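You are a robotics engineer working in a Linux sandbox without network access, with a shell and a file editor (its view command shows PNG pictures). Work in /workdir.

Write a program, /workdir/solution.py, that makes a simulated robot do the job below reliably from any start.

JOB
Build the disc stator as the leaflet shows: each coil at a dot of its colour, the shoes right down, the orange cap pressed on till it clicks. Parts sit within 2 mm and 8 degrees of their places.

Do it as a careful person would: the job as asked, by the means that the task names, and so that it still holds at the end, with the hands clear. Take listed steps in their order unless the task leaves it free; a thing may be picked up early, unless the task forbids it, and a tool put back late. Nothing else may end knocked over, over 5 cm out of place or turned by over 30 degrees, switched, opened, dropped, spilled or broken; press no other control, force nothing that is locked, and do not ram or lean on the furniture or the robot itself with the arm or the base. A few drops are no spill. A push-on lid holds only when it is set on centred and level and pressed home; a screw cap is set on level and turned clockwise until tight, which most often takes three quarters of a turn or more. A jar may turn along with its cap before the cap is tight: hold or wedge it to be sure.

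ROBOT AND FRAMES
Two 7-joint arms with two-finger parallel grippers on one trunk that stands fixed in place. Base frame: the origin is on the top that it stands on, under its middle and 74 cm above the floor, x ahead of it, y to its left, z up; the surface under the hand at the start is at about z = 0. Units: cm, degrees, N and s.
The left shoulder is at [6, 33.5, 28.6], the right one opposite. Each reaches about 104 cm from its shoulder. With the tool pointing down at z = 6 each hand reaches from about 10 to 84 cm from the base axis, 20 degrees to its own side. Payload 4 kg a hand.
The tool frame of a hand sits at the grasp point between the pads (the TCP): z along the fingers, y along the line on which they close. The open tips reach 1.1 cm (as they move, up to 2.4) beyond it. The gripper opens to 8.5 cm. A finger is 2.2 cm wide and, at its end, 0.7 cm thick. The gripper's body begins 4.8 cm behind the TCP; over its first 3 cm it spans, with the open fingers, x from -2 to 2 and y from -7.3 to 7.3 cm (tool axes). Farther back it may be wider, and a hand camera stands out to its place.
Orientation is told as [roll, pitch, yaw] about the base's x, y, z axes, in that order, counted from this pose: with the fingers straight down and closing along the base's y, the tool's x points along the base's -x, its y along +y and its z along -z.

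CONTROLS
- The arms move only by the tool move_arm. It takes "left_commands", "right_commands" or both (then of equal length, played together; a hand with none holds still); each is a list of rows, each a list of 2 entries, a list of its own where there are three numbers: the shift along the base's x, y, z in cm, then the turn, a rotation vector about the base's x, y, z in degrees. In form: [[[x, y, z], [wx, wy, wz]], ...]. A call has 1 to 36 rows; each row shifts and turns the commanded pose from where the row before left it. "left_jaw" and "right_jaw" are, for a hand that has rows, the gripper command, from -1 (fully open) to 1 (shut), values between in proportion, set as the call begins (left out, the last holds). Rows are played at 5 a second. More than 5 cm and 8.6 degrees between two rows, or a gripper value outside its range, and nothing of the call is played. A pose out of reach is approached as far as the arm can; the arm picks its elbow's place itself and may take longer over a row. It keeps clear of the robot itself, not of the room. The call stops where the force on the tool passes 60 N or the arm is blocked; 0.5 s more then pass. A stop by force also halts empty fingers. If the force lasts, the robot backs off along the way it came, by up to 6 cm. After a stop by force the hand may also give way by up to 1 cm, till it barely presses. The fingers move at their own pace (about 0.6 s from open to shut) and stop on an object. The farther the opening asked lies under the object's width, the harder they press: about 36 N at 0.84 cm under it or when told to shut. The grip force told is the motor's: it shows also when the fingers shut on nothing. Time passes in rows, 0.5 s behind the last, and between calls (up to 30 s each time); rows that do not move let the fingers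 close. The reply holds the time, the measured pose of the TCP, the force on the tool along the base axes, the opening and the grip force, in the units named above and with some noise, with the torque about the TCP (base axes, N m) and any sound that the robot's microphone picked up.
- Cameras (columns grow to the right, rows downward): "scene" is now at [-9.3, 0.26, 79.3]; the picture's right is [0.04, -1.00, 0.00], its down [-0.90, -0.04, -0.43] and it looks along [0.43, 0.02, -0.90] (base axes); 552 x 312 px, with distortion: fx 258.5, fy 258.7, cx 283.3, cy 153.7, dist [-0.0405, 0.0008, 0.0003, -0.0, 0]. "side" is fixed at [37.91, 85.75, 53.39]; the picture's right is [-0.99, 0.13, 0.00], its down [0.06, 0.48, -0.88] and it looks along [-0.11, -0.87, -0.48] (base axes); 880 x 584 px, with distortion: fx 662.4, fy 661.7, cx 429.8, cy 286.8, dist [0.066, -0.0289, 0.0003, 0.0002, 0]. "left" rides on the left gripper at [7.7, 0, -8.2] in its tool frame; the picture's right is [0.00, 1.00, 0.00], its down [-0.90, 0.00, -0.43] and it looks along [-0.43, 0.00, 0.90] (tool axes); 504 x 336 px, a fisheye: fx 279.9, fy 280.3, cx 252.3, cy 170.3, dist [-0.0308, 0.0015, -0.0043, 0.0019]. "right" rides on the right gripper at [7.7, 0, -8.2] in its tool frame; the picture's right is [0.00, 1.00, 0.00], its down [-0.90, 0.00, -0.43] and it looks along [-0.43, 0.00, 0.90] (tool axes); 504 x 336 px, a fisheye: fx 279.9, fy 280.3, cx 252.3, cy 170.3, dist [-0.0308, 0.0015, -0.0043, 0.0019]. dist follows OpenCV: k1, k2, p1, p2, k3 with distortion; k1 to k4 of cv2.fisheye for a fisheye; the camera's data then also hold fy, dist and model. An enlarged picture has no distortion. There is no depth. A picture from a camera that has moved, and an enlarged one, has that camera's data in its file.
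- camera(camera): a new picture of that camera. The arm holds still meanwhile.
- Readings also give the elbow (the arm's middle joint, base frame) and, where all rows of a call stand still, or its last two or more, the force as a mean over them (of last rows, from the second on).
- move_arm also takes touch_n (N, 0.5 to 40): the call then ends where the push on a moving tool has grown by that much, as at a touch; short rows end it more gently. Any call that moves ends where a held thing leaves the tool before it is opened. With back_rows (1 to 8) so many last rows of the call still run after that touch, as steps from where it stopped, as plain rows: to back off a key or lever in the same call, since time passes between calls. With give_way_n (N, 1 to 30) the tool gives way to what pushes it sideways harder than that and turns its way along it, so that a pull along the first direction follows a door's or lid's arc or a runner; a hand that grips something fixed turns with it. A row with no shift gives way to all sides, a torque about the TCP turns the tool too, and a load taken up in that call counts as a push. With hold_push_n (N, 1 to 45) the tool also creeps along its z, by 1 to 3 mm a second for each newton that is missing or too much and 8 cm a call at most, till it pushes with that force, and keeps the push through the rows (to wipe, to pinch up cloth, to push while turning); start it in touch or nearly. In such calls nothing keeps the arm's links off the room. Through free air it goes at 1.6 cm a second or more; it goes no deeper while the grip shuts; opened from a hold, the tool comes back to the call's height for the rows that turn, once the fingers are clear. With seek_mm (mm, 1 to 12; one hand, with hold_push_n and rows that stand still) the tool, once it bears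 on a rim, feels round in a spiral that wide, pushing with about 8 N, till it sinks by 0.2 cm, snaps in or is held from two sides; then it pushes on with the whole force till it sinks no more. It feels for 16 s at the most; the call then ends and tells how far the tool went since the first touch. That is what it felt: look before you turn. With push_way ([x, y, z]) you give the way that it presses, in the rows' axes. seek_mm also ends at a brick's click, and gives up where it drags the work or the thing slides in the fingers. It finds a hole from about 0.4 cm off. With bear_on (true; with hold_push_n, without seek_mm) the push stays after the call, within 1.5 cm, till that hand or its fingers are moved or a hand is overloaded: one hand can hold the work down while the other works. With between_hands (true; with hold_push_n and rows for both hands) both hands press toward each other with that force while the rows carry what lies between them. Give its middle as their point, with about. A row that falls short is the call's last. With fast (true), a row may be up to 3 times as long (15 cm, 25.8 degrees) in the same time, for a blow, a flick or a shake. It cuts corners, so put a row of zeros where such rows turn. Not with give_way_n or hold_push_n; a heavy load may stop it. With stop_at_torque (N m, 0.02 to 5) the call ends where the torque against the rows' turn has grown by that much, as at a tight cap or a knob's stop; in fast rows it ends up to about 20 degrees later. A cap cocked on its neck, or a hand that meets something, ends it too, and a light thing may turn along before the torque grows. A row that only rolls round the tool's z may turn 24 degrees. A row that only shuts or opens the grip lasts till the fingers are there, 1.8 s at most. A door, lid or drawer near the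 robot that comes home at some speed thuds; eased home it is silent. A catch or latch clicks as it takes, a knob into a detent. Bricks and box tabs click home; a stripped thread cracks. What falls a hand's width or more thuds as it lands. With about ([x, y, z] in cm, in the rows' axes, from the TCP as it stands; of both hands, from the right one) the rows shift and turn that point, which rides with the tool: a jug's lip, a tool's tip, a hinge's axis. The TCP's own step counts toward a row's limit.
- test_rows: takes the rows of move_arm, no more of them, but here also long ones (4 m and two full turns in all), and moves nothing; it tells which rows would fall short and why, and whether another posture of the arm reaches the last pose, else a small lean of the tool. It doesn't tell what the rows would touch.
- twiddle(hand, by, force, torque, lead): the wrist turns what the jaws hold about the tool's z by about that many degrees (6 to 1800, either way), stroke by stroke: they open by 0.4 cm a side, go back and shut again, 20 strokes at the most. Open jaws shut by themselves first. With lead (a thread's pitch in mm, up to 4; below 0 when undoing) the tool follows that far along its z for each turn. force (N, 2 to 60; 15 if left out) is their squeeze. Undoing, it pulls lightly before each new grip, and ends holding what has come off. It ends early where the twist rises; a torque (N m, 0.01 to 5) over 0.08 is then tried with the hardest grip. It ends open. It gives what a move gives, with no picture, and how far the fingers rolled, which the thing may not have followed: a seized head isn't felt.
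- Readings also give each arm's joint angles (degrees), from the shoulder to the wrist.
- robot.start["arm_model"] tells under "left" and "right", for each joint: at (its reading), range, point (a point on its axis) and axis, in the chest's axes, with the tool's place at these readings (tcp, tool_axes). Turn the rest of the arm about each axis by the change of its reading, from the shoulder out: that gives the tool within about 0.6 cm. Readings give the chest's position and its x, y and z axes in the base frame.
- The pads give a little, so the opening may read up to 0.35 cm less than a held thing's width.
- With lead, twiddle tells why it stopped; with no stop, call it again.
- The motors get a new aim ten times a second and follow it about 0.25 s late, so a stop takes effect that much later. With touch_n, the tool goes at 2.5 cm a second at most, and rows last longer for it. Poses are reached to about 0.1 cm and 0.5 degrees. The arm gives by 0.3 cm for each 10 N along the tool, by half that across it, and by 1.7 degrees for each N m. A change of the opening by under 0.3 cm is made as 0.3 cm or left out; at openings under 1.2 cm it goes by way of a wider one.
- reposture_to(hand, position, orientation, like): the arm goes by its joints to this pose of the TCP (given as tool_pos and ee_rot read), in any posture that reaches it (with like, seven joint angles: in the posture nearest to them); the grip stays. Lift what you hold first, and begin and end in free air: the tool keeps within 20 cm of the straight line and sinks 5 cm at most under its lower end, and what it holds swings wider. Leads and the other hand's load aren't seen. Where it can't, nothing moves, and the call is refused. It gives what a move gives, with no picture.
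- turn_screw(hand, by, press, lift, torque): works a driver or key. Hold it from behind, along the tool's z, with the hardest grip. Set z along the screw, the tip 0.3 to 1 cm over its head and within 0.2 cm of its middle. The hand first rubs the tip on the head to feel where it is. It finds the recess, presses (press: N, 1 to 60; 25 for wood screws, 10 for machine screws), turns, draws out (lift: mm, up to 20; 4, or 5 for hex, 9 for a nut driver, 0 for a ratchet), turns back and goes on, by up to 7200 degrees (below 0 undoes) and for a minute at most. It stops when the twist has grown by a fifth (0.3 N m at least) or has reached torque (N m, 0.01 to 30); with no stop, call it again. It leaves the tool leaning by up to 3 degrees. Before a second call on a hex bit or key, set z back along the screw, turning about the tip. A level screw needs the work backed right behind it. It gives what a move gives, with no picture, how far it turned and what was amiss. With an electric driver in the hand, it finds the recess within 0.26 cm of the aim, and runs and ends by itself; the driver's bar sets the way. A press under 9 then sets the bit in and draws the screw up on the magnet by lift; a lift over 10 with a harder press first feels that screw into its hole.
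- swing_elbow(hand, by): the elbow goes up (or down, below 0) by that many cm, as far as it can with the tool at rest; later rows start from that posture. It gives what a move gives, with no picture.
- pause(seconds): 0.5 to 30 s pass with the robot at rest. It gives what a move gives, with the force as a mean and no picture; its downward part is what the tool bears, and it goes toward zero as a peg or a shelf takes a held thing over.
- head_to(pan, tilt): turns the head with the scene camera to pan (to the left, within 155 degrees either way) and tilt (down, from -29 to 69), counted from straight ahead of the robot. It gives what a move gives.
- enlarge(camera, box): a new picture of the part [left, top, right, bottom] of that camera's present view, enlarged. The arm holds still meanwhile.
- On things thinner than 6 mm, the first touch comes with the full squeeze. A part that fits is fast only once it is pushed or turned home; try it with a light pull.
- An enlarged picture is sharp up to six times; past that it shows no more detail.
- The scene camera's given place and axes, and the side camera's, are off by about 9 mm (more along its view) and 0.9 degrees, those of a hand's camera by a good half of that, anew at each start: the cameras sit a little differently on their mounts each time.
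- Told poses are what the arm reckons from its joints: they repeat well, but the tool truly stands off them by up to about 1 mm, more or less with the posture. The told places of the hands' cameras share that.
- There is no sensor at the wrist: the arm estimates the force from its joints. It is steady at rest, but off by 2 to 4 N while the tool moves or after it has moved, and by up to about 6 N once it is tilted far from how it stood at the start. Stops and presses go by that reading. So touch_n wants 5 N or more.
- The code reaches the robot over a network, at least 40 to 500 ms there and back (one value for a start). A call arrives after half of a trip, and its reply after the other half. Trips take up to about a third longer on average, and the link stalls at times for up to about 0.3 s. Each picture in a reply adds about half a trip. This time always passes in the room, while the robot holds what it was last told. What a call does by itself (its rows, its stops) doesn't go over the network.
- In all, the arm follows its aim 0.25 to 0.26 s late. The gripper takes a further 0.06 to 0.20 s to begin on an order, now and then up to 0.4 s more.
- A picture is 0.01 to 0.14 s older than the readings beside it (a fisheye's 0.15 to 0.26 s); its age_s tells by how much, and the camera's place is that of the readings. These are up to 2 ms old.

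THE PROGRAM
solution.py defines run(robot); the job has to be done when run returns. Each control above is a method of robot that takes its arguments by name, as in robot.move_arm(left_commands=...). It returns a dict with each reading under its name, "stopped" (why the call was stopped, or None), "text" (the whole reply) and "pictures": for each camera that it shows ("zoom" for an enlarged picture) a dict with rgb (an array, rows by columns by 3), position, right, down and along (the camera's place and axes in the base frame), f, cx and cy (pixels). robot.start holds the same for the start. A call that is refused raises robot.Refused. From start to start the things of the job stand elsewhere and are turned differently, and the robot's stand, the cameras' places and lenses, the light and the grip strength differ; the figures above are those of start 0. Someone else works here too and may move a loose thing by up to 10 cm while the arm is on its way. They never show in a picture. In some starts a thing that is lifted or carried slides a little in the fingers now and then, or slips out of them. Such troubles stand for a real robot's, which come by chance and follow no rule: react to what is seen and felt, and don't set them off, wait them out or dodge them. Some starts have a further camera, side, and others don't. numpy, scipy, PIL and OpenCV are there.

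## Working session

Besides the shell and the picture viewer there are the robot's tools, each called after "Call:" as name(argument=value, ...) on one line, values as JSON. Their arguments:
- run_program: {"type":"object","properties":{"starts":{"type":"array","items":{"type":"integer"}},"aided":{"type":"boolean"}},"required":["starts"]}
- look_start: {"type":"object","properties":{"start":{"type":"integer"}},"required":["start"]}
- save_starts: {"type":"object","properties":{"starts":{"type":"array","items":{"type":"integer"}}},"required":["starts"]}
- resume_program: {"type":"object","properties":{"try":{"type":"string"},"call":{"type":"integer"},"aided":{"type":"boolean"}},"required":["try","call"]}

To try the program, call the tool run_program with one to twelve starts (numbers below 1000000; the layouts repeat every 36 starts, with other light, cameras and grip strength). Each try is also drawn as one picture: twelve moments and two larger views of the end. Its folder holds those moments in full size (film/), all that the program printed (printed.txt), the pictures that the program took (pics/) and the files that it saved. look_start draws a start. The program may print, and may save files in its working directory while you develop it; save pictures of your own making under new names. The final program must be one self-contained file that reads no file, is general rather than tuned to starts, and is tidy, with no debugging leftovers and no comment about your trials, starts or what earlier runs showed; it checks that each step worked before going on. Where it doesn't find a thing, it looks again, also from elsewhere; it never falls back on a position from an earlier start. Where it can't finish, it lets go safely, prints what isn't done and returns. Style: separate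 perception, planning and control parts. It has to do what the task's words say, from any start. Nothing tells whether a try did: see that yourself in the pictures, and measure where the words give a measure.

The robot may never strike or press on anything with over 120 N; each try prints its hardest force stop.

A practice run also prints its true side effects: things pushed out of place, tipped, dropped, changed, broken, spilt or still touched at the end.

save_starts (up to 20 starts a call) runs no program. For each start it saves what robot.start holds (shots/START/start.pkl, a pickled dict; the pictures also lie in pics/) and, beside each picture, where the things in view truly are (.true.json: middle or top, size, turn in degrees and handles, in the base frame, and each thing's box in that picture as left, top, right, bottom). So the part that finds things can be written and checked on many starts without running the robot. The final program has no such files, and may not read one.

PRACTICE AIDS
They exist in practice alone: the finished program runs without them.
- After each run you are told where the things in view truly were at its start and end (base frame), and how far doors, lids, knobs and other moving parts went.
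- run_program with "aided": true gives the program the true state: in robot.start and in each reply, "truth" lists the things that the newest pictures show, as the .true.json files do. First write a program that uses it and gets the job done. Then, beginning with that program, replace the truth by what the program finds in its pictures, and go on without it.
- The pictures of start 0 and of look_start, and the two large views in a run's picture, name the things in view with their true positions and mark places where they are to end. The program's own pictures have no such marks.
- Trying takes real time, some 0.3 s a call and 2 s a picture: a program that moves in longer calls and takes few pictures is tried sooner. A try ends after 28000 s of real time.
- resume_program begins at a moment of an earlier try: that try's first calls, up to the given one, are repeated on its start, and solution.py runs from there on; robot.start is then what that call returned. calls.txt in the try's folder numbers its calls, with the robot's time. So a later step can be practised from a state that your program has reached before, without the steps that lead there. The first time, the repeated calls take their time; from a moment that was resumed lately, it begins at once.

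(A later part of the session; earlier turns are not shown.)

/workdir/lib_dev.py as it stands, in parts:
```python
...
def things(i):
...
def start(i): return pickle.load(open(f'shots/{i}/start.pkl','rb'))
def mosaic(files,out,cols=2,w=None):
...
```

View /tmp/a.png

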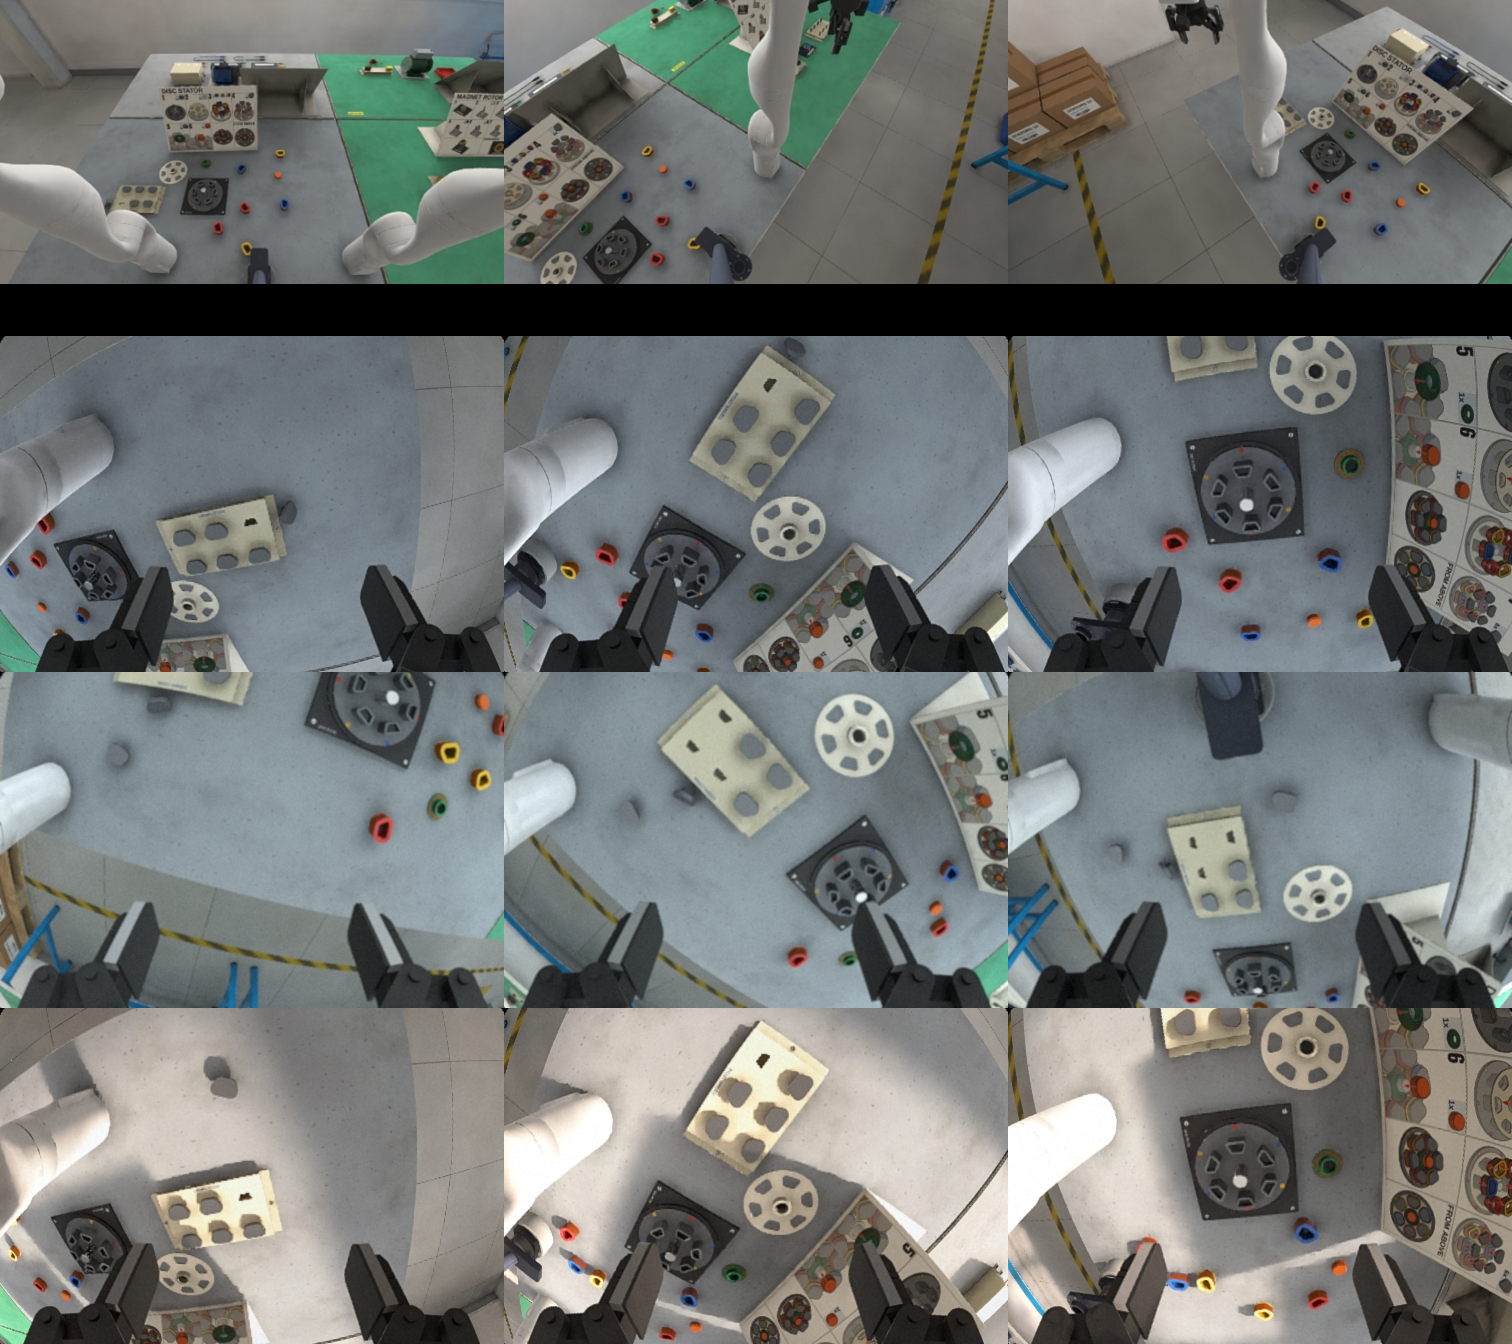

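```bash
cd /workdir; ls; ls dev src runs
```

```text
dev
lib_dev.py
pics
runs
shots
solution.py
src
start0
dev:
base.py
e1.py
e2.py
e3.py
e4.py
e5.py
fit.py
g1.py
g2.py
g3.py
g4.py
k1.py
kin.py

runs:
003_start0
004_start0
005_start0
006_start0
007_start0
008_start12
008_start13
008_start26

src:
s0_geometry.py
```

```bash
cd /workdir; cat src/s0_geometry.py; echo ------; cat dev/kin.py; echo ------; cat dev/base.py; echo ------; cat dev/fit.py; echo -----; cat lib_dev.py
```

```text
"""Builds the disc stator: disc, six coils, six pole shoes, connection ring, lock cap.

The parts are found with the head and hand cameras and measured by fitting their
outlines to the pictures. Each is taken from above, aligned with the yoke in one
picture that shows both, lowered by touch and checked. A part that lies badly is
first stood upright on a free spot. Units are cm, degrees and N; poses are 4 x 4.
"""
import itertools
from dataclasses import dataclass, field

import cv2
import numpy as np
from scipy.optimize import least_squares
from scipy.spatial.transform import Rotation

# =============================================================================
# Geometry
# =============================================================================

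X, Y, Z = np.eye(3)
TOOL_DOWN = np.diag([-1.0, 1.0, -1.0])
HANDS = ("left", "right")


def turn(axis, degrees):
    """Rotation matrices about a unit axis, for one angle or an array of them."""
    angle = np.radians(np.asarray(degrees, float))[..., None, None]
    k = np.cross(np.eye(3), np.asarray(axis, float))
    return np.eye(3) + np.sin(angle) * k + (1 - np.cos(angle)) * (k @ k)


def spin(vector):
    """Rotation matrices of rotation vectors."""
    return Rotation.from_rotvec(vector, degrees=True).as_matrix()


def spin_of(rotation):
    """Rotation vectors of rotation matrices."""
    return Rotation.from_matrix(rotation).as_rotvec(degrees=True)


def make_pose(position=(0, 0, 0), rotation=np.eye(3)):
    position = np.asarray(position, float)
    pose = np.zeros(np.broadcast_shapes(position.shape[:-1], rotation.shape[:-2]) + (4, 4))
    pose[..., :3, :3], pose[..., :3, 3], pose[..., 3, 3] = rotation, position, 1
    return pose


def flat_pose(x, y, z=0.0, yaw=0.0):
    return make_pose((x, y, z), turn(Z, yaw))


def shifted(pose, shift):
    """The pose moved along the base axes."""
    return make_pose(pose[..., :3, 3] + shift, pose[..., :3, :3])


def inverse(pose):
    return np.linalg.inv(pose)


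def carry(pose, points):
    """Points given in the pose's frame, told in the frame around it."""
    return points @ np.swapaxes(pose[..., :3, :3], -1, -2) + pose[..., None, :3, 3]


def unit(vector):
    return vector / np.maximum(np.linalg.norm(vector, axis=-1, keepdims=True), 1e-9)


def wrap(degrees):
    return (degrees + 180) % 360 - 180


def yaw_of(pose):
    return np.degrees(np.arctan2(pose[..., 1, 0], pose[..., 0, 0]))


def tilt_of(pose):
    return np.degrees(np.arccos(np.clip(pose[..., 2, 2], -1, 1)))


def distance(a, b):
    """Distance between two poses or points, seen from above."""
    a, b = (np.asarray(v)[:2, 3] if np.ndim(v) == 2 else np.asarray(v)[:2] for v in (a, b))
    return float(np.linalg.norm(a - b))


def angle_between(a, b):
    return float(np.linalg.norm(spin_of(a[:3, :3] @ b[:3, :3].T)))


def grid(reach, step):
    """Level shifts that cover a round patch."""
    line = np.arange(-np.floor(reach / step), np.floor(reach / step) + 1) * step
    shifts = np.array([(x, y, 0.0) for x in line for y in line])
    return shifts[np.linalg.norm(shifts, axis=1) <= reach + 1e-6]


------
import numpy as np
def turn(axis, deg):
    """Rotation matrices about one unit axis for an array of angles."""
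    a = np.radians(np.asarray(deg, float))[..., None, None]
    k = np.cross(np.eye(3), np.asarray(axis, float))
    return np.eye(3) + np.sin(a) * k + (1 - np.cos(a)) * (k @ k)
def wrap(a): return (a + 180) % 360 - 180
class Chain:
    def __init__(s, m, chest):
        s.limits = np.array(m['range'], float)
        s.axes = np.array(m['axis'], float); s.axes /= np.linalg.norm(s.axes, axis=1)[:, None]
        s.points = np.vstack([m['point'], m['tcp']]) + chest
        s.tool = np.array(m['tool_axes'], float).T
        pts, rots = s.frames(-np.array([m['at']]))
        s.axes = np.round([rots[0, k] @ s.axes[k] for k in range(7)])
        s.tool = np.round(rots[0, 6] @ s.tool); s.points = pts[0]
        s.sign = s.axes.sum(1)
        s.upper = s.points[3, 2] - s.points[1, 2]; s.fore = s.points[5, 2] - s.points[3, 2]; s.hand = s.points[7, 2] - s.points[5, 2]
        s.shoulder = np.r_[s.points[0, :2], s.points[1, 2]]
    def frames(s, q):
        R = np.tile(np.eye(3), (len(q), 1, 1)); p = np.tile(s.points[0], (len(q), 1)); P = [p]; Rs = []
        for k in range(7):
            R = R @ turn(s.axes[k], q[:, k]); p = p + R @ (s.points[k + 1] - s.points[k]); P.append(p); Rs.append(R)
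        return np.stack(P, 1), np.stack(Rs, 1)
    def forward(s, q):
        P, R = s.frames(q); return P, R[:, 6] @ s.tool
    def inverse(s, p, R, roll):
        """roll = joint 3"""
        W = p - s.hand * R[:, :, 2]; aim = W - s.shoulder; q = np.zeros((len(p), 7)); q[:, 2] = roll
        c = np.radians(s.sign[2] * q[:, 2])
        for _ in range(5):
            d = np.linalg.norm(aim, axis=1)
            e = np.arccos(np.clip((d * d - s.upper ** 2 - s.fore ** 2) / (2 * s.upper * s.fore), -1, 1))
            vx, vy, vz = s.fore * np.sin(e) * np.cos(c), s.fore * np.sin(e) * np.sin(c), s.upper + s.fore * np.cos(e)
            b = np.arccos(np.clip(aim[:, 2] / np.hypot(vx, vz), -1, 1)) - np.arctan2(vx, vz)
            a = np.arctan2(aim[:, 1], aim[:, 0]) - np.arctan2(vy, vx * np.cos(b) + vz * np.sin(b))
            q[:, 0], q[:, 1], q[:, 3] = wrap(np.degrees(a)) * s.sign[0], np.degrees(b) * s.sign[1], np.degrees(e) * s.sign[3]
            P, Rs = s.frames(q); miss = W - P[:, 5]; aim = aim + np.clip(miss, -3, 3)
        M = Rs[:, 3].transpose(0, 2, 1) @ R @ s.tool.T
        q[:, 4] = np.degrees(np.arctan2(M[:, 1, 2], M[:, 0, 2])) * s.sign[4]
        q[:, 5] = np.degrees(np.arccos(np.clip(M[:, 2, 2], -1, 1))) * s.sign[5]
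        q[:, 6] = np.degrees(np.arctan2(M[:, 2, 1], -M[:, 2, 0])) * s.sign[6]
        margin = np.minimum(q - s.limits[:, 0], s.limits[:, 1] - q).min(1)
        return q, np.where(np.linalg.norm(miss, axis=1) < .3, margin, -99)
------
import numpy as np, cv2, pickle, time
from scipy.spatial.transform import Rotation as Rot
R0=np.diag([-1.,1,-1])
def Rz(a): return Rot.from_euler('z',a,degrees=True).as_matrix()
def Ry(a): return Rot.from_euler('y',a,degrees=True).as_matrix()
def Rx(a): return Rot.from_euler('x',a,degrees=True).as_matrix()
class B:
    def __init__(s,robot):
        s.r=robot; s.st=robot.start; s.log=[]
    def pose(s,h):
        return np.array(s.st[h+'_tool_pos']), Rot.from_euler('xyz',s.st[h+'_ee_rot'],degrees=True).as_matrix()@R0
    def go(s,h,p,R=None,jaw=None,step=3.5,**kw):
        p0,Ra=s.pose(h)
        if R is None: R=Ra
        w=Rot.from_matrix(R@Ra.T).as_rotvec(degrees=True); d=np.array(p)-p0
        n=int(max(1,np.ceil(np.linalg.norm(d)/step),np.ceil(np.linalg.norm(w)/8)))
        a={h+'_commands':[[list(map(float,d/n)),list(map(float,w/n))]]*n}
        if jaw is not None: a[h+'_jaw']=jaw
        s.st=s.r.move_arm(**a,**kw)
        p1,R1=s.pose(h)
        print(h,'t',s.st['time'],'goal',np.round(p,2),'err',np.round(p1-p,2),np.round(Rot.from_matrix(R1@R.T).as_rotvec(degrees=True),1),'F',s.st[h+'_force'],'open',s.st[h+'_opening'],s.st[h+'_grip_force'],s.st['stopped'] or '')
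        return s.st
    def shot(s,cam,tag,pt=None,half=None):
        if pt is None:
            r=s.r.camera(camera=cam); pic=r['pictures'][cam]
        else:
            c=s.camdata(cam); q=np.array([c['right'],c['down'],c['along']])@(np.array(pt)-c['position'])
            u=proj(c,q); k=c['f']*half/np.linalg.norm(q); W,H=c['rgb'].shape[1::-1]
            k=max(k,H/12)
            box=[u[0]-k*W/H,u[1]-k,u[0]+k*W/H,u[1]+k]
            box=[int(max(0,box[0])),int(max(0,box[1])),int(min(W,box[2])),int(min(H,box[3]))]
            r=s.r.enlarge(camera=cam,box=box); pic=r['pictures']['zoom']; pic['box']=box
        s.log.append(dict(tag=tag,cam=cam,pic=pic,st={k:v for k,v in s.st.items() if k not in('pictures','text','arm_model')}))
        return pic
    def camdata(s,cam):
        c=dict(s.r.start['pictures'][cam])
        if cam in('left','right'):
            st=s.r.start
            p0=np.array(st[cam+'_tool_pos']); Ra=Rot.from_euler('xyz',st[cam+'_ee_rot'],degrees=True).as_matrix()@R0
            p,R=s.pose(cam); M=R@Ra.T
            c['position']=p+M@(c['position']-p0)
            for k in('right','down','along'): c[k]=M@c[k]
        return c
    def save(s): pickle.dump(s.log,open('log.pkl','wb'))
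def proj(c,q):
    x,y=q[0]/q[2],q[1]/q[2]
    if c.get('model')=='fisheye':
        r=np.hypot(x,y)+1e-9; t=np.arctan(r); d=c['dist']; k=t*(1+d[0]*t**2+d[1]*t**4+d[2]*t**6+d[3]*t**8)/r
    else: k=1
    return np.array([c['f']*x*k+c['cx'],c.get('fy',c['f'])*y*k+c['cy']])
def truth(robot,name): return [t for t in robot.start['truth']['things'] if t['name']==name] if isinstance(robot.start['truth'],dict) else [t for t in robot.start['truth'] if t['name']==name]
------
import numpy as np, cv2, pickle
from scipy.spatial.transform import Rotation as Rot
from scipy.optimize import least_squares
from scipy.ndimage import map_coordinates
R0=np.diag([-1.,1,-1])
def Rz(a): return Rot.from_euler('z',a,degrees=True).as_matrix()
def toolR(l): return Rot.from_euler('xyz',l['st'][l['cam']+'_ee_rot'],degrees=True).as_matrix()@R0
def cam(l,he):
    p=l['pic']; R=toolR(l); A=np.array([p['right'],p['down'],p['along']])
    dR=R@Rot.from_rotvec(he[3:6],degrees=True).as_matrix()@R.T
    return p['position']+R@he[:3], A@dR.T
def proj(l,he,P):
    c,A=cam(l,he); q=(P-c)@A.T; p=l['pic']; x=q[:,0]/q[:,2]; y=q[:,1]/q[:,2]
    if p.get('model')=='fisheye':
        r=np.hypot(x,y)+1e-9; t=np.arctan(r); d=p['dist']; k=t*(1+d[0]*t**2+d[1]*t**4+d[2]*t**6+d[3]*t**8)/r
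    else: k=1
    return np.c_[p['f']*x*k+p['cx'],p.get('fy',p['f'])*y*k+p['cy']]
def trap(xi,xo,w,ang,r,z,ns=6,nc=3):
    """rounded trapezoid; w = half width of side line at x=(xi+xo)/2"""
    t=np.tan(np.radians(ang)); xm=(xi+xo)/2; s=r/np.cos(np.radians(ang))
    C=np.array([[xo-r,-(w+t*(xo-r-xm)-s)],[xo-r,w+t*(xo-r-xm)-s],[xi+r,w+t*(xi+r-xm)-s],[xi+r,-(w+t*(xi+r-xm)-s)]])
    A=np.radians([0,90+ang,180,270-ang,360]); P=[];T=[]
    for k in range(4):
        n=np.array([np.cos(A[k]),np.sin(A[k])])
        for f in (np.arange(ns)+.5)/ns: P.append(C[k]*(1-f)+C[(k+1)%4]*f+r*n); T.append([-n[1],n[0]])
        for f in (np.arange(nc)+.5)/nc:
            a=A[k]*(1-f)+A[k+1]*f; n=np.array([np.cos(a),np.sin(a)]); P.append(C[(k+1)%4]+r*n); T.append([-n[1],n[0]])
    return np.c_[P,np.full(len(P),z)],np.c_[T,np.zeros(len(T))]
def circ(r,z,n=32,c=(0,0)):
    a=np.arange(n)*2*np.pi/n
    return np.c_[c[0]+r*np.cos(a),c[1]+r*np.sin(a),np.full(n,z)],np.c_[-np.sin(a),np.cos(a),0*a]
def rot(PT,a,t=(0,0,0)): R=Rz(a); return PT[0]@R.T+t,PT[1]@R.T
def cat(L): return np.vstack([x[0] for x in L]),np.vstack([x[1] for x in L])
def search(img,u,n,rng,pol=None):
    s=np.arange(-rng-1,rng+1.01,.5); t=np.c_[-n[:,1],n[:,0]]
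    prof=0
    for o in(-1.5,0,1.5):
        q=u[:,None]+s[None,:,None]*n[:,None]+o*t[:,None]
        prof=prof+cv2.remap(img,q[...,0].astype('f4'),q[...,1].astype('f4'),cv2.INTER_LINEAR)/3
    g=prof[:,2:]-prof[:,:-2]; s=s[1:-1]; m=np.linalg.norm(g,axis=2)
    if pol is not None:
        m=np.where(pol[:,None]!=0,np.maximum(0,g.sum(2)*pol[:,None]/1.7),m)
    w=m*np.exp(-.5*(s/(rng*.9))**2); k=np.clip(w.argmax(1),1,len(s)-2); i=np.arange(len(u))
    a,b,c=m[i,k-1],m[i,k],m[i,k+1]; d=np.clip(.5*(a-c)/np.minimum(a-2*b+c,-1e-6),-1,1)
    return s[k]+.5*d,b
def fit(L,model,x0,rngs=(8,5,3,2,2),fixed=(),prior=None,verbose=True,gmin=2):
    """model(x,l)->(P,T,pol,he)"""
    names=[k for k in x0 if k not in fixed]; x=dict(x0)
    for l in L: l.setdefault('img',cv2.GaussianBlur(l['pic']['rgb'].astype('f4'),(0,0),.7))
    for rng in rngs:
        obs=[]
        for l in L:
            P,T,pol,he=model(x,l); u=proj(l,he,P); t=proj(l,he,P+.01*T)-u; t/=np.linalg.norm(t,axis=1)[:,None]
            n=np.c_[t[:,1],-t[:,0]]
            H,W=l['img'].shape[:2]
            d,g=search(l['img'],u,n,rng,pol); ok=(g>gmin)&(u.min(1)>4)&(u[:,0]<W-4)&(u[:,1]<H-4)
            if pol is not None: ok&=np.abs(pol)<5
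            obs.append((ok,(u+d[:,None]*n)[ok],n[ok]))
        def res(v,split=False):
            y=dict(x); y.update(zip(names,v)); r=[]
            for l,(ok,q,n) in zip(L,obs):
                P,T,pol,he=model(y,l); r.append(((proj(l,he,P[ok])-q)*n).sum(1))
            if split: return r
            if prior: r.append(np.array([(y[k]-m)/s for k,(m,s) in prior.items()]))
            return np.concatenate(r)
        s=least_squares(res,[x[k] for k in names],loss='cauchy',f_scale=max(.3,rng/5),max_nfev=15); x.update(zip(names,s.x))
    if verbose:
        print({k:round(float(v),3) for k,v in x.items()}); print('med',[round(float(np.median(abs(r))),2) for r in res(s.x,True)])
    return x
def draw(l,P,he,sc=1):
    im=cv2.resize(l['pic']['rgb'][...,::-1],None,fx=sc,fy=sc,interpolation=cv2.INTER_CUBIC)
    for u in proj(l,he,P): cv2.circle(im,(int(((u[0]+.5)*sc-.5)*16),int(((u[1]+.5)*sc-.5)*16)),12,(255,0,255),-1,cv2.LINE_AA,4)
    return im
def ortho(l,he,c,z,half,px):
    g=(np.arange(px)+.5)/px*2*half-half; X,Y=np.meshgrid(g,-g)
    u=proj(l,he,np.c_[X.ravel()+c[0],Y.ravel()+c[1],np.full(X.size,z)]).astype('f4').reshape(px,px,2)
    return cv2.remap(l['pic']['rgb'][...,::-1],u[...,0],u[...,1],cv2.INTER_CUBIC)
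-----
import json,pickle,numpy as np,cv2
def things(i):
    out={}
    L=[]
    for c in ['side','scene','left','right']:
        try: d=json.load(open(f'shots/{i}/pics/000_{c}.true.json'))
        except Exception: continue
        for t in d['things']:
            k=(t['name'],tuple(t['centre']))
            if k not in out: out[k]=t
    return list(out.values())
def start(i): return pickle.load(open(f'shots/{i}/start.pkl','rb'))
def mosaic(files,out,cols=2,w=None):
    ims=[cv2.imread(f) if isinstance(f,str) else f for f in files]
    if w: ims=[cv2.resize(i,(w,int(i.shape[0]*w/i.shape[1])),interpolation=cv2.INTER_CUBIC if w>i.shape[1] else cv2.INTER_AREA) for i in ims]
    H=max(i.shape[0] for i in ims);W=max(i.shape[1] for i in ims)
    rows=(len(ims)+cols-1)//cols
    M=np.zeros((rows*H,cols*W,3),np.uint8)
    for k,i in enumerate(ims):
        if i.ndim==2: i=cv2.cvtColor(i,cv2.COLOR_GRAY2BGR)
        M[k//cols*H:k//cols*H+i.shape[0],k%cols*W:k%cols*W+i.shape[1]]=i
    cv2.imwrite(out,M)
```

```bash
cd /workdir; cat > /tmp/m1.py <<'E'
import sys; sys.path.insert(0,'.')
from lib_dev import *
L=pickle.load(open('runs/004_start0/log.pkl','rb'))
ims=[L[i]['pic']['rgb'][...,::-1] for i in (0,3,7,12,15,18,25)]
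L=pickle.load(open('runs/005_start0/log.pkl','rb'))
ims+=[L[i]['pic']['rgb'][...,::-1] for i in (0,2,4,7,9)]
mosaic(ims,'/tmp/m1.png',4,400)
for t in things(0): print({k:v for k,v in t.items() if k!='box'})
print(start(0).keys())
E
python3 /tmp/m1.py; nproc; free -g; python3 -c "import cv2,scipy,numpy;print(cv2.__version__,scipy.__version__,numpy.__version__)"; python3 --version
```

```text
{'name': 'insulating disc', 'centre': [40.0, 18.5, 0.7], 'size': [12.1, 11.9, 1.4], 'yaw': -73.0, 'tilt': 0, 'foot_top_z': [0.0, 1.4]}
{'name': 'red coil', 'centre': [12.6, -6.0, 1.1], 'size': [3.3, 4.1, 2.2], 'yaw': 61.0, 'tilt': 0, 'foot_top_z': [0.0, 2.2]}
{'name': 'pole shoe', 'centre': [30.6, 35.0, 1.3], 'size': [2.7, 3.6, 1.8], 'yaw': 0.0, 'tilt': 0, 'foot_top_z': [0.4, 2.2]}
{'name': 'yellow coil', 'centre': [29.8, -26.8, 1.1], 'size': [3.3, 4.1, 2.2], 'yaw': 172.0, 'tilt': 0, 'foot_top_z': [0.0, 2.2]}
{'name': 'pole shoe', 'centre': [30.6, 29.5, 1.3], 'size': [2.7, 3.6, 1.8], 'yaw': 0.0, 'tilt': 0, 'foot_top_z': [0.4, 2.2]}
{'name': 'blue coil', 'centre': [13.6, -26.5, 1.1], 'size': [3.3, 4.1, 2.2], 'yaw': -112.0, 'tilt': 0, 'foot_top_z': [0.0, 2.2]}
{'name': 'pole shoe', 'centre': [30.6, 24.0, 1.3], 'size': [2.7, 3.6, 1.8], 'yaw': 0.0, 'tilt': 0, 'foot_top_z': [0.4, 2.2]}
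{'name': 'red coil', 'centre': [39.2, -27.4, 1.1], 'size': [3.3, 4.1, 2.2], 'yaw': -29.0, 'tilt': 0, 'foot_top_z': [0.0, 2.2]}
{'name': 'pole shoe', 'centre': [15.7, 40.3, 0.9], 'size': [2.7, 3.6, 1.8], 'yaw': -122.0, 'tilt': 0, 'foot_top_z': [0.0, 1.8]}
{'name': 'yellow coil', 'centre': [17.9, -39.6, 1.1], 'size': [3.3, 4.1, 2.2], 'yaw': -53.0, 'tilt': 0, 'foot_top_z': [0.0, 2.2]}
{'name': 'pole shoe', 'centre': [24.6, 29.5, 1.3], 'size': [2.7, 3.6, 1.8], 'yaw': 0.0, 'tilt': 0, 'foot_top_z': [0.4, 2.2]}
{'name': 'blue coil', 'centre': [40.2, -16.6, 1.1], 'size': [3.3, 4.1, 2.2], 'yaw': 161.0, 'tilt': 0, 'foot_top_z': [0.0, 2.2]}
{'name': 'pole shoe', 'centre': [24.6, 24.0, 1.3], 'size': [2.7, 3.6, 1.8], 'yaw': 0.0, 'tilt': 0, 'foot_top_z': [0.4, 2.2]}
{'name': 'connection ring', 'centre': [42.9, 0.4, 0.7], 'size': [4.8, 4.8, 1.3], 'yaw': -12.0, 'tilt': 0, 'foot_top_z': [0.0, 1.3]}
{'name': 'lock cap', 'centre': [50.4, -30.0, 0.8], 'size': [2.9, 2.9, 1.5], 'yaw': -129.0, 'tilt': 0, 'foot_top_z': [0.0, 1.5]}
{'name': 'leaflet', 'centre': [59.3, 5.1, 13.3], 'size': [42.0, 19.3, 26.5], 'yaw': -91.0, 'tilt': 0, 'foot_top_z': [0.0, 26.5]}
dict_keys(['stopped', 'text', 'time', 'left_tool_pos', 'left_ee_rot', 'left_force', 'left_torque', 'left_opening', 'left_grip_force', 'left_joint angles', 'left_elbow', 'right_tool_pos', 'right_ee_rot', 'right_force', 'right_torque', 'right_opening', 'right_grip_force', 'right_joint angles', 'right_elbow', 'chest position', 'chest axes', 'head pan, tilt', 'pictures', 'arm_model'])
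2
               total        used        free      shared  buff/cache   available
Mem:               3           0           3           0           0           3
Swap:              0           0           0
4.12.0 1.16.1 2.3.5
Python 3.13.15
```

View /tmp/m1.png

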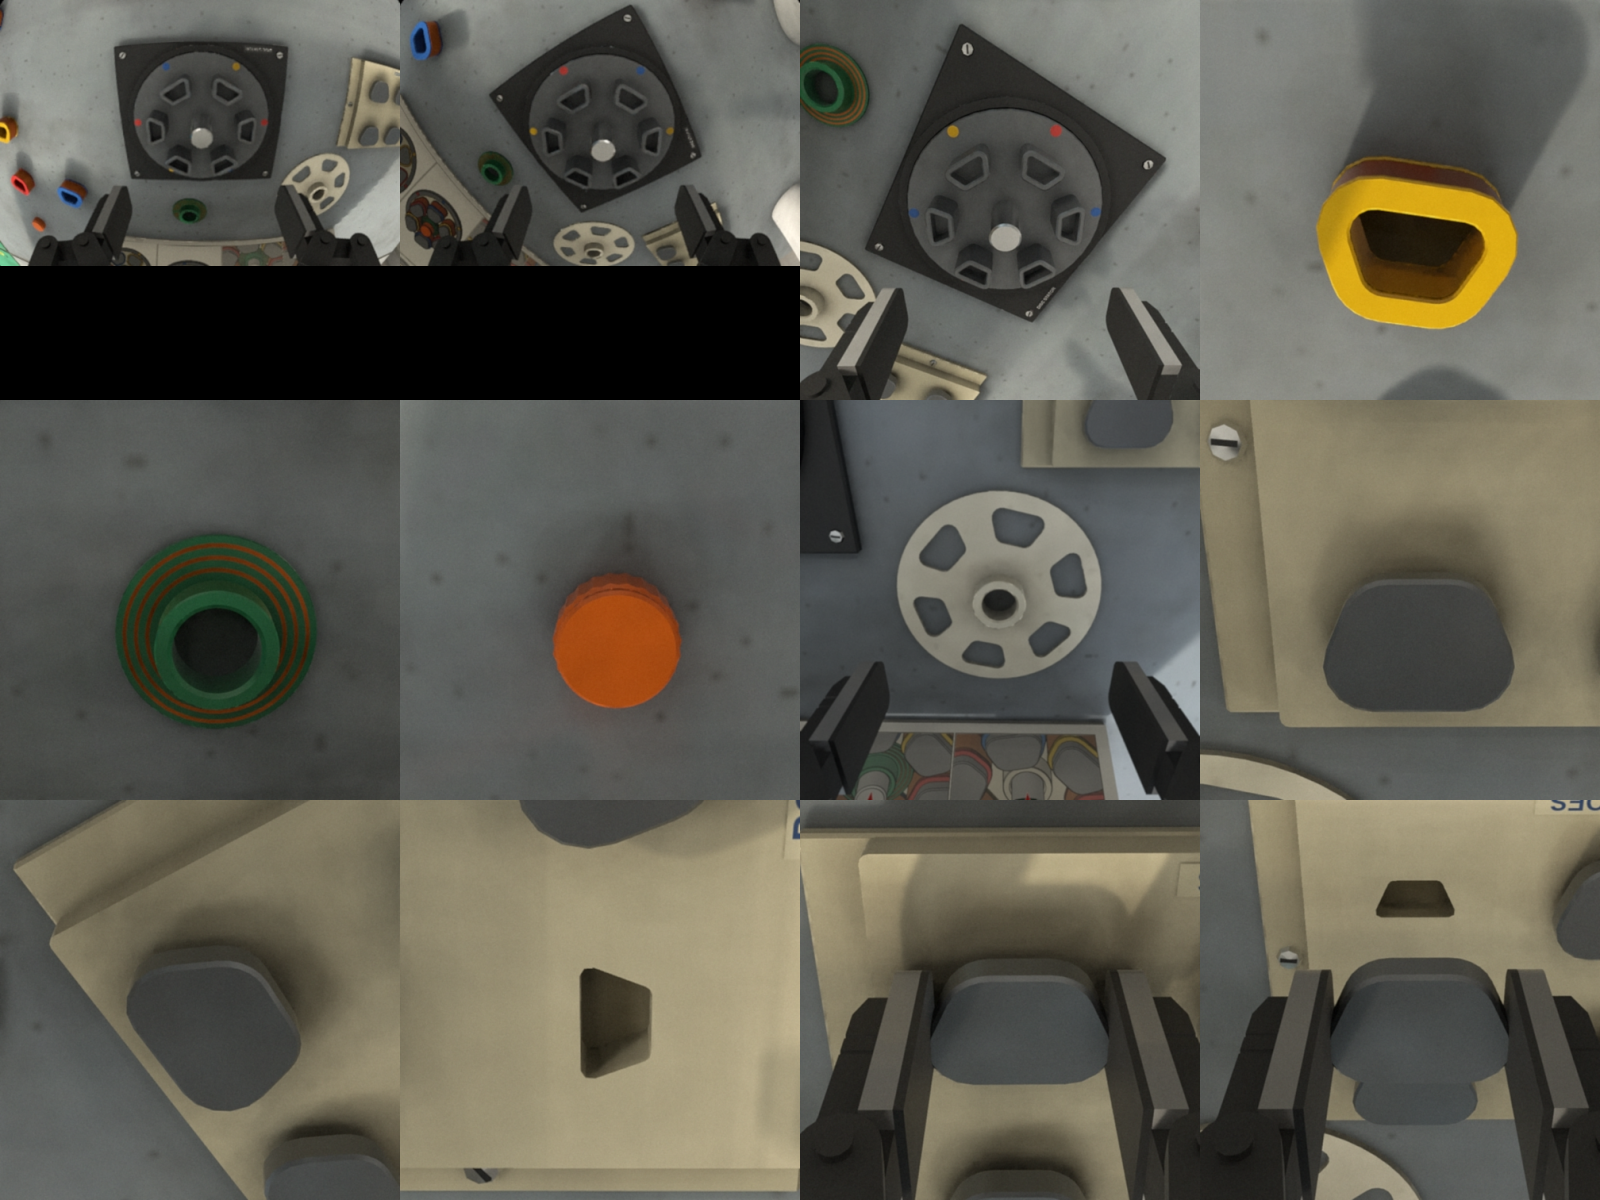

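View /workdir/start0/pics/000_scene.png

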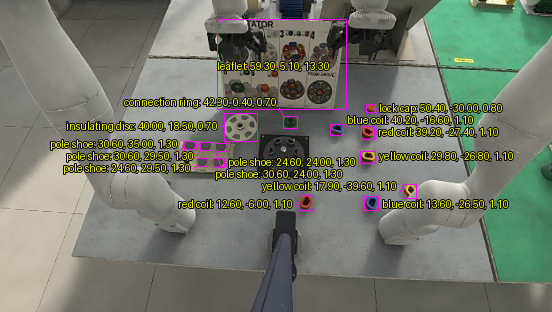

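```bash
cd /workdir; cat > /tmp/m2.py <<'E'
import sys; sys.path.insert(0,'.'); sys.path.insert(0,'dev')
from lib_dev import *
from fit import *
he=pickle.load(open('/tmp/he0.pkl','rb')); print(he)
L=pickle.load(open('runs/004_start0/log.pkl','rb'))
print([(i,l['tag'],l['cam'],l['pic']['rgb'].shape[:2],np.round(l['pic']['position'],0).tolist()) for i,l in enumerate(L)])
print({k:v for k,v in L[0]['pic'].items() if k!='rgb'})
print({k:v for k,v in L[1]['pic'].items() if k!='rgb'})
print({k:v for k,v in start(0)['pictures']['scene'].items() if k!='rgb'})
sz=set()
for i in range(36):
    T=things(i)
    for t in T:
        if 'leaf' in t['name']: sz.add(tuple(t['size']))
    P=np.array([t['centre'] for t in T if 'leaf' not in t['name']]); N=[t['name'] for t in T if 'leaf' not in t['name']]
    D=np.linalg.norm(P[:,None,:2]-P[None,:,:2],axis=2)+np.eye(len(P))*99
    for a in range(len(P)):
        for b in range(len(P)):
            if P[a,2]==1.3 and P[b,2]==1.3: D[a,b]=99
    lf=[t for t in T if 'leaf' in t['name']][0]
    print(i,len(P),round(D.min(),1),lf['centre'][:2],lf['yaw'],end=' | ')
print(sz)
E
python3 /tmp/m2.py
```

```text
{'right': array([ 0.58539344, -0.19953549, -0.03511236, -0.08809918,  0.52630903,
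        0.12179605]), 'left': array([ 0.09403898,  0.10218323, -0.40329416,  0.07174403,  0.37669768,
        0.0346969 ])}
[(0, 'yoke_raw', 'right', (336, 504), [21.0, 2.0, 22.0]), (1, 'yoke', 'right', (504, 504), [21.0, 2.0, 22.0]), (2, 'yoke', 'right', (504, 504), [22.0, 2.0, 16.0]), (3, 'yoke_raw', 'right', (336, 504), [25.0, -5.0, 20.0]), (4, 'yoke', 'right', (504, 504), [25.0, -5.0, 20.0]), (5, 'yoke', 'right', (504, 504), [25.0, -5.0, 15.0]), (6, 'yoke_raw', 'right', (336, 504), [33.0, -5.0, 20.0]), (7, 'yoke', 'right', (504, 504), [33.0, -5.0, 20.0]), (8, 'yoke', 'right', (504, 504), [33.0, -5.0, 15.0]), (9, 'yoke_raw', 'right', (336, 504), [24.0, 8.0, 20.0]), (10, 'yoke', 'right', (504, 504), [24.0, 8.0, 20.0]), (11, 'yoke', 'right', (504, 504), [24.0, 7.0, 15.0]), (12, 'coil', 'right', (504, 504), [26.0, -27.0, 14.0]), (13, 'coil', 'right', (504, 504), [22.0, -27.0, 13.0]), (14, 'coil', 'right', (504, 504), [26.0, -33.0, 13.0]), (15, 'ring', 'right', (504, 504), [39.0, 0.0, 14.0]), (16, 'ring', 'right', (504, 504), [35.0, 0.0, 13.0]), (17, 'ring', 'right', (504, 504), [39.0, -6.0, 13.0]), (18, 'cap', 'right', (504, 504), [47.0, -30.0, 14.0]), (19, 'cap', 'right', (504, 504), [43.0, -30.0, 13.0]), (20, 'cap', 'right', (504, 504), [47.0, -37.0, 13.0]), (21, 'yoke', 'left', (504, 504), [21.0, 2.0, 20.0]), (22, 'yoke', 'left', (504, 504), [25.0, 9.0, 17.0]), (23, 'yoke', 'left', (504, 504), [33.0, 9.0, 17.0]), (24, 'yoke', 'left', (504, 504), [24.0, -3.0, 17.0]), (25, 'disc', 'left', (504, 504), [32.0, 18.0, 17.0]), (26, 'disc', 'left', (504, 504), [32.0, 19.0, 13.0]), (27, 'disc', 'left', (504, 504), [36.0, 25.0, 14.0]), (28, 'trayshoe', 'left', (504, 504), [17.0, 29.0, 20.0]), (29, 'trayshoe', 'left', (504, 504), [17.0, 29.0, 20.0]), (30, 'trayshoe', 'left', (504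, 504), [17.0, 30.0, 19.0]), (31, 'shoe', 'left', (504, 504), [16.0, 39.0, 22.0]), (32, 'shoe', 'left', (504, 504), [16.0, 39.0, 22.0]), (33, 'shoe', 'left', (504, 504), [16.0, 39.0, 22.0])]
{'position': array([21.47,  2.17, 22.21]), 'right': array([-6.e-04,  1.e+00,  8.e-04]), 'down': array([9.023e-01, 2.000e-04, 4.312e-01]), 'along': array([ 0.4312,  0.001 , -0.9023]), 'f': 279.9, 'cx': 252.3, 'cy': 170.3, 'fy': 280.3, 'dist': array([-0.0308,  0.0015, -0.0043,  0.0019]), 'model': 'fisheye', 'age_s': 0.246}
{'position': array([21.48,  2.16, 22.22]), 'right': array([-5.0e-04,  1.0e+00,  1.1e-03]), 'down': array([ 0.9022, -0.    ,  0.4314]), 'along': array([ 0.4314,  0.0012, -0.9022]), 'f': 402.6, 'cx': 259.0, 'cy': 295.8, 'age_s': 0.22, 'box': [104, 50, 394, 244]}
{'position': array([-9.3 ,  0.26, 79.3 ]), 'right': array([ 0.0388, -0.9992,  0.    ]), 'down': array([-0.9006, -0.035 , -0.4332]), 'along': array([ 0.4328,  0.0168, -0.9013]), 'f': 258.5, 'cx': 283.3, 'cy': 153.7, 'fy': 258.7, 'dist': array([-0.0405,  0.0008,  0.0003, -0.    ,  0.    ]), 'model': 'radial', 'age_s': 0.092}
0 15 9.4 [59.3, 5.1] -91.0 | 1 15 7.1 [54.7, 14.5] -87.0 | Traceback (most recent call last):
  File "/tmp/m2.py", line 20, in <module>
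    lf=[t for t in T if 'leaf' in t['name']][0]
       ~~~~~~~~~~~~~~~~~~~~~~~~~~~~~~~~~~~~~^^^
IndexError: list index out of range
```

```bash
cd /workdir; cat > /tmp/m3.py <<'E'
import sys; sys.path.insert(0,'.')
from lib_dev import *
ims=[]
for s in (12,13,26):
    L=pickle.load(open(f'runs/008_start{s}/log.pkl','rb'))
    ims.append(L[0]['pic']['rgb'][...,::-1])
ims.append(start(8)['pictures']['scene']['rgb'][...,::-1])
mosaic(ims,'/tmp/m1.png',2,900)
E
python3 /tmp/m3.py
```

```text
(no output)
```

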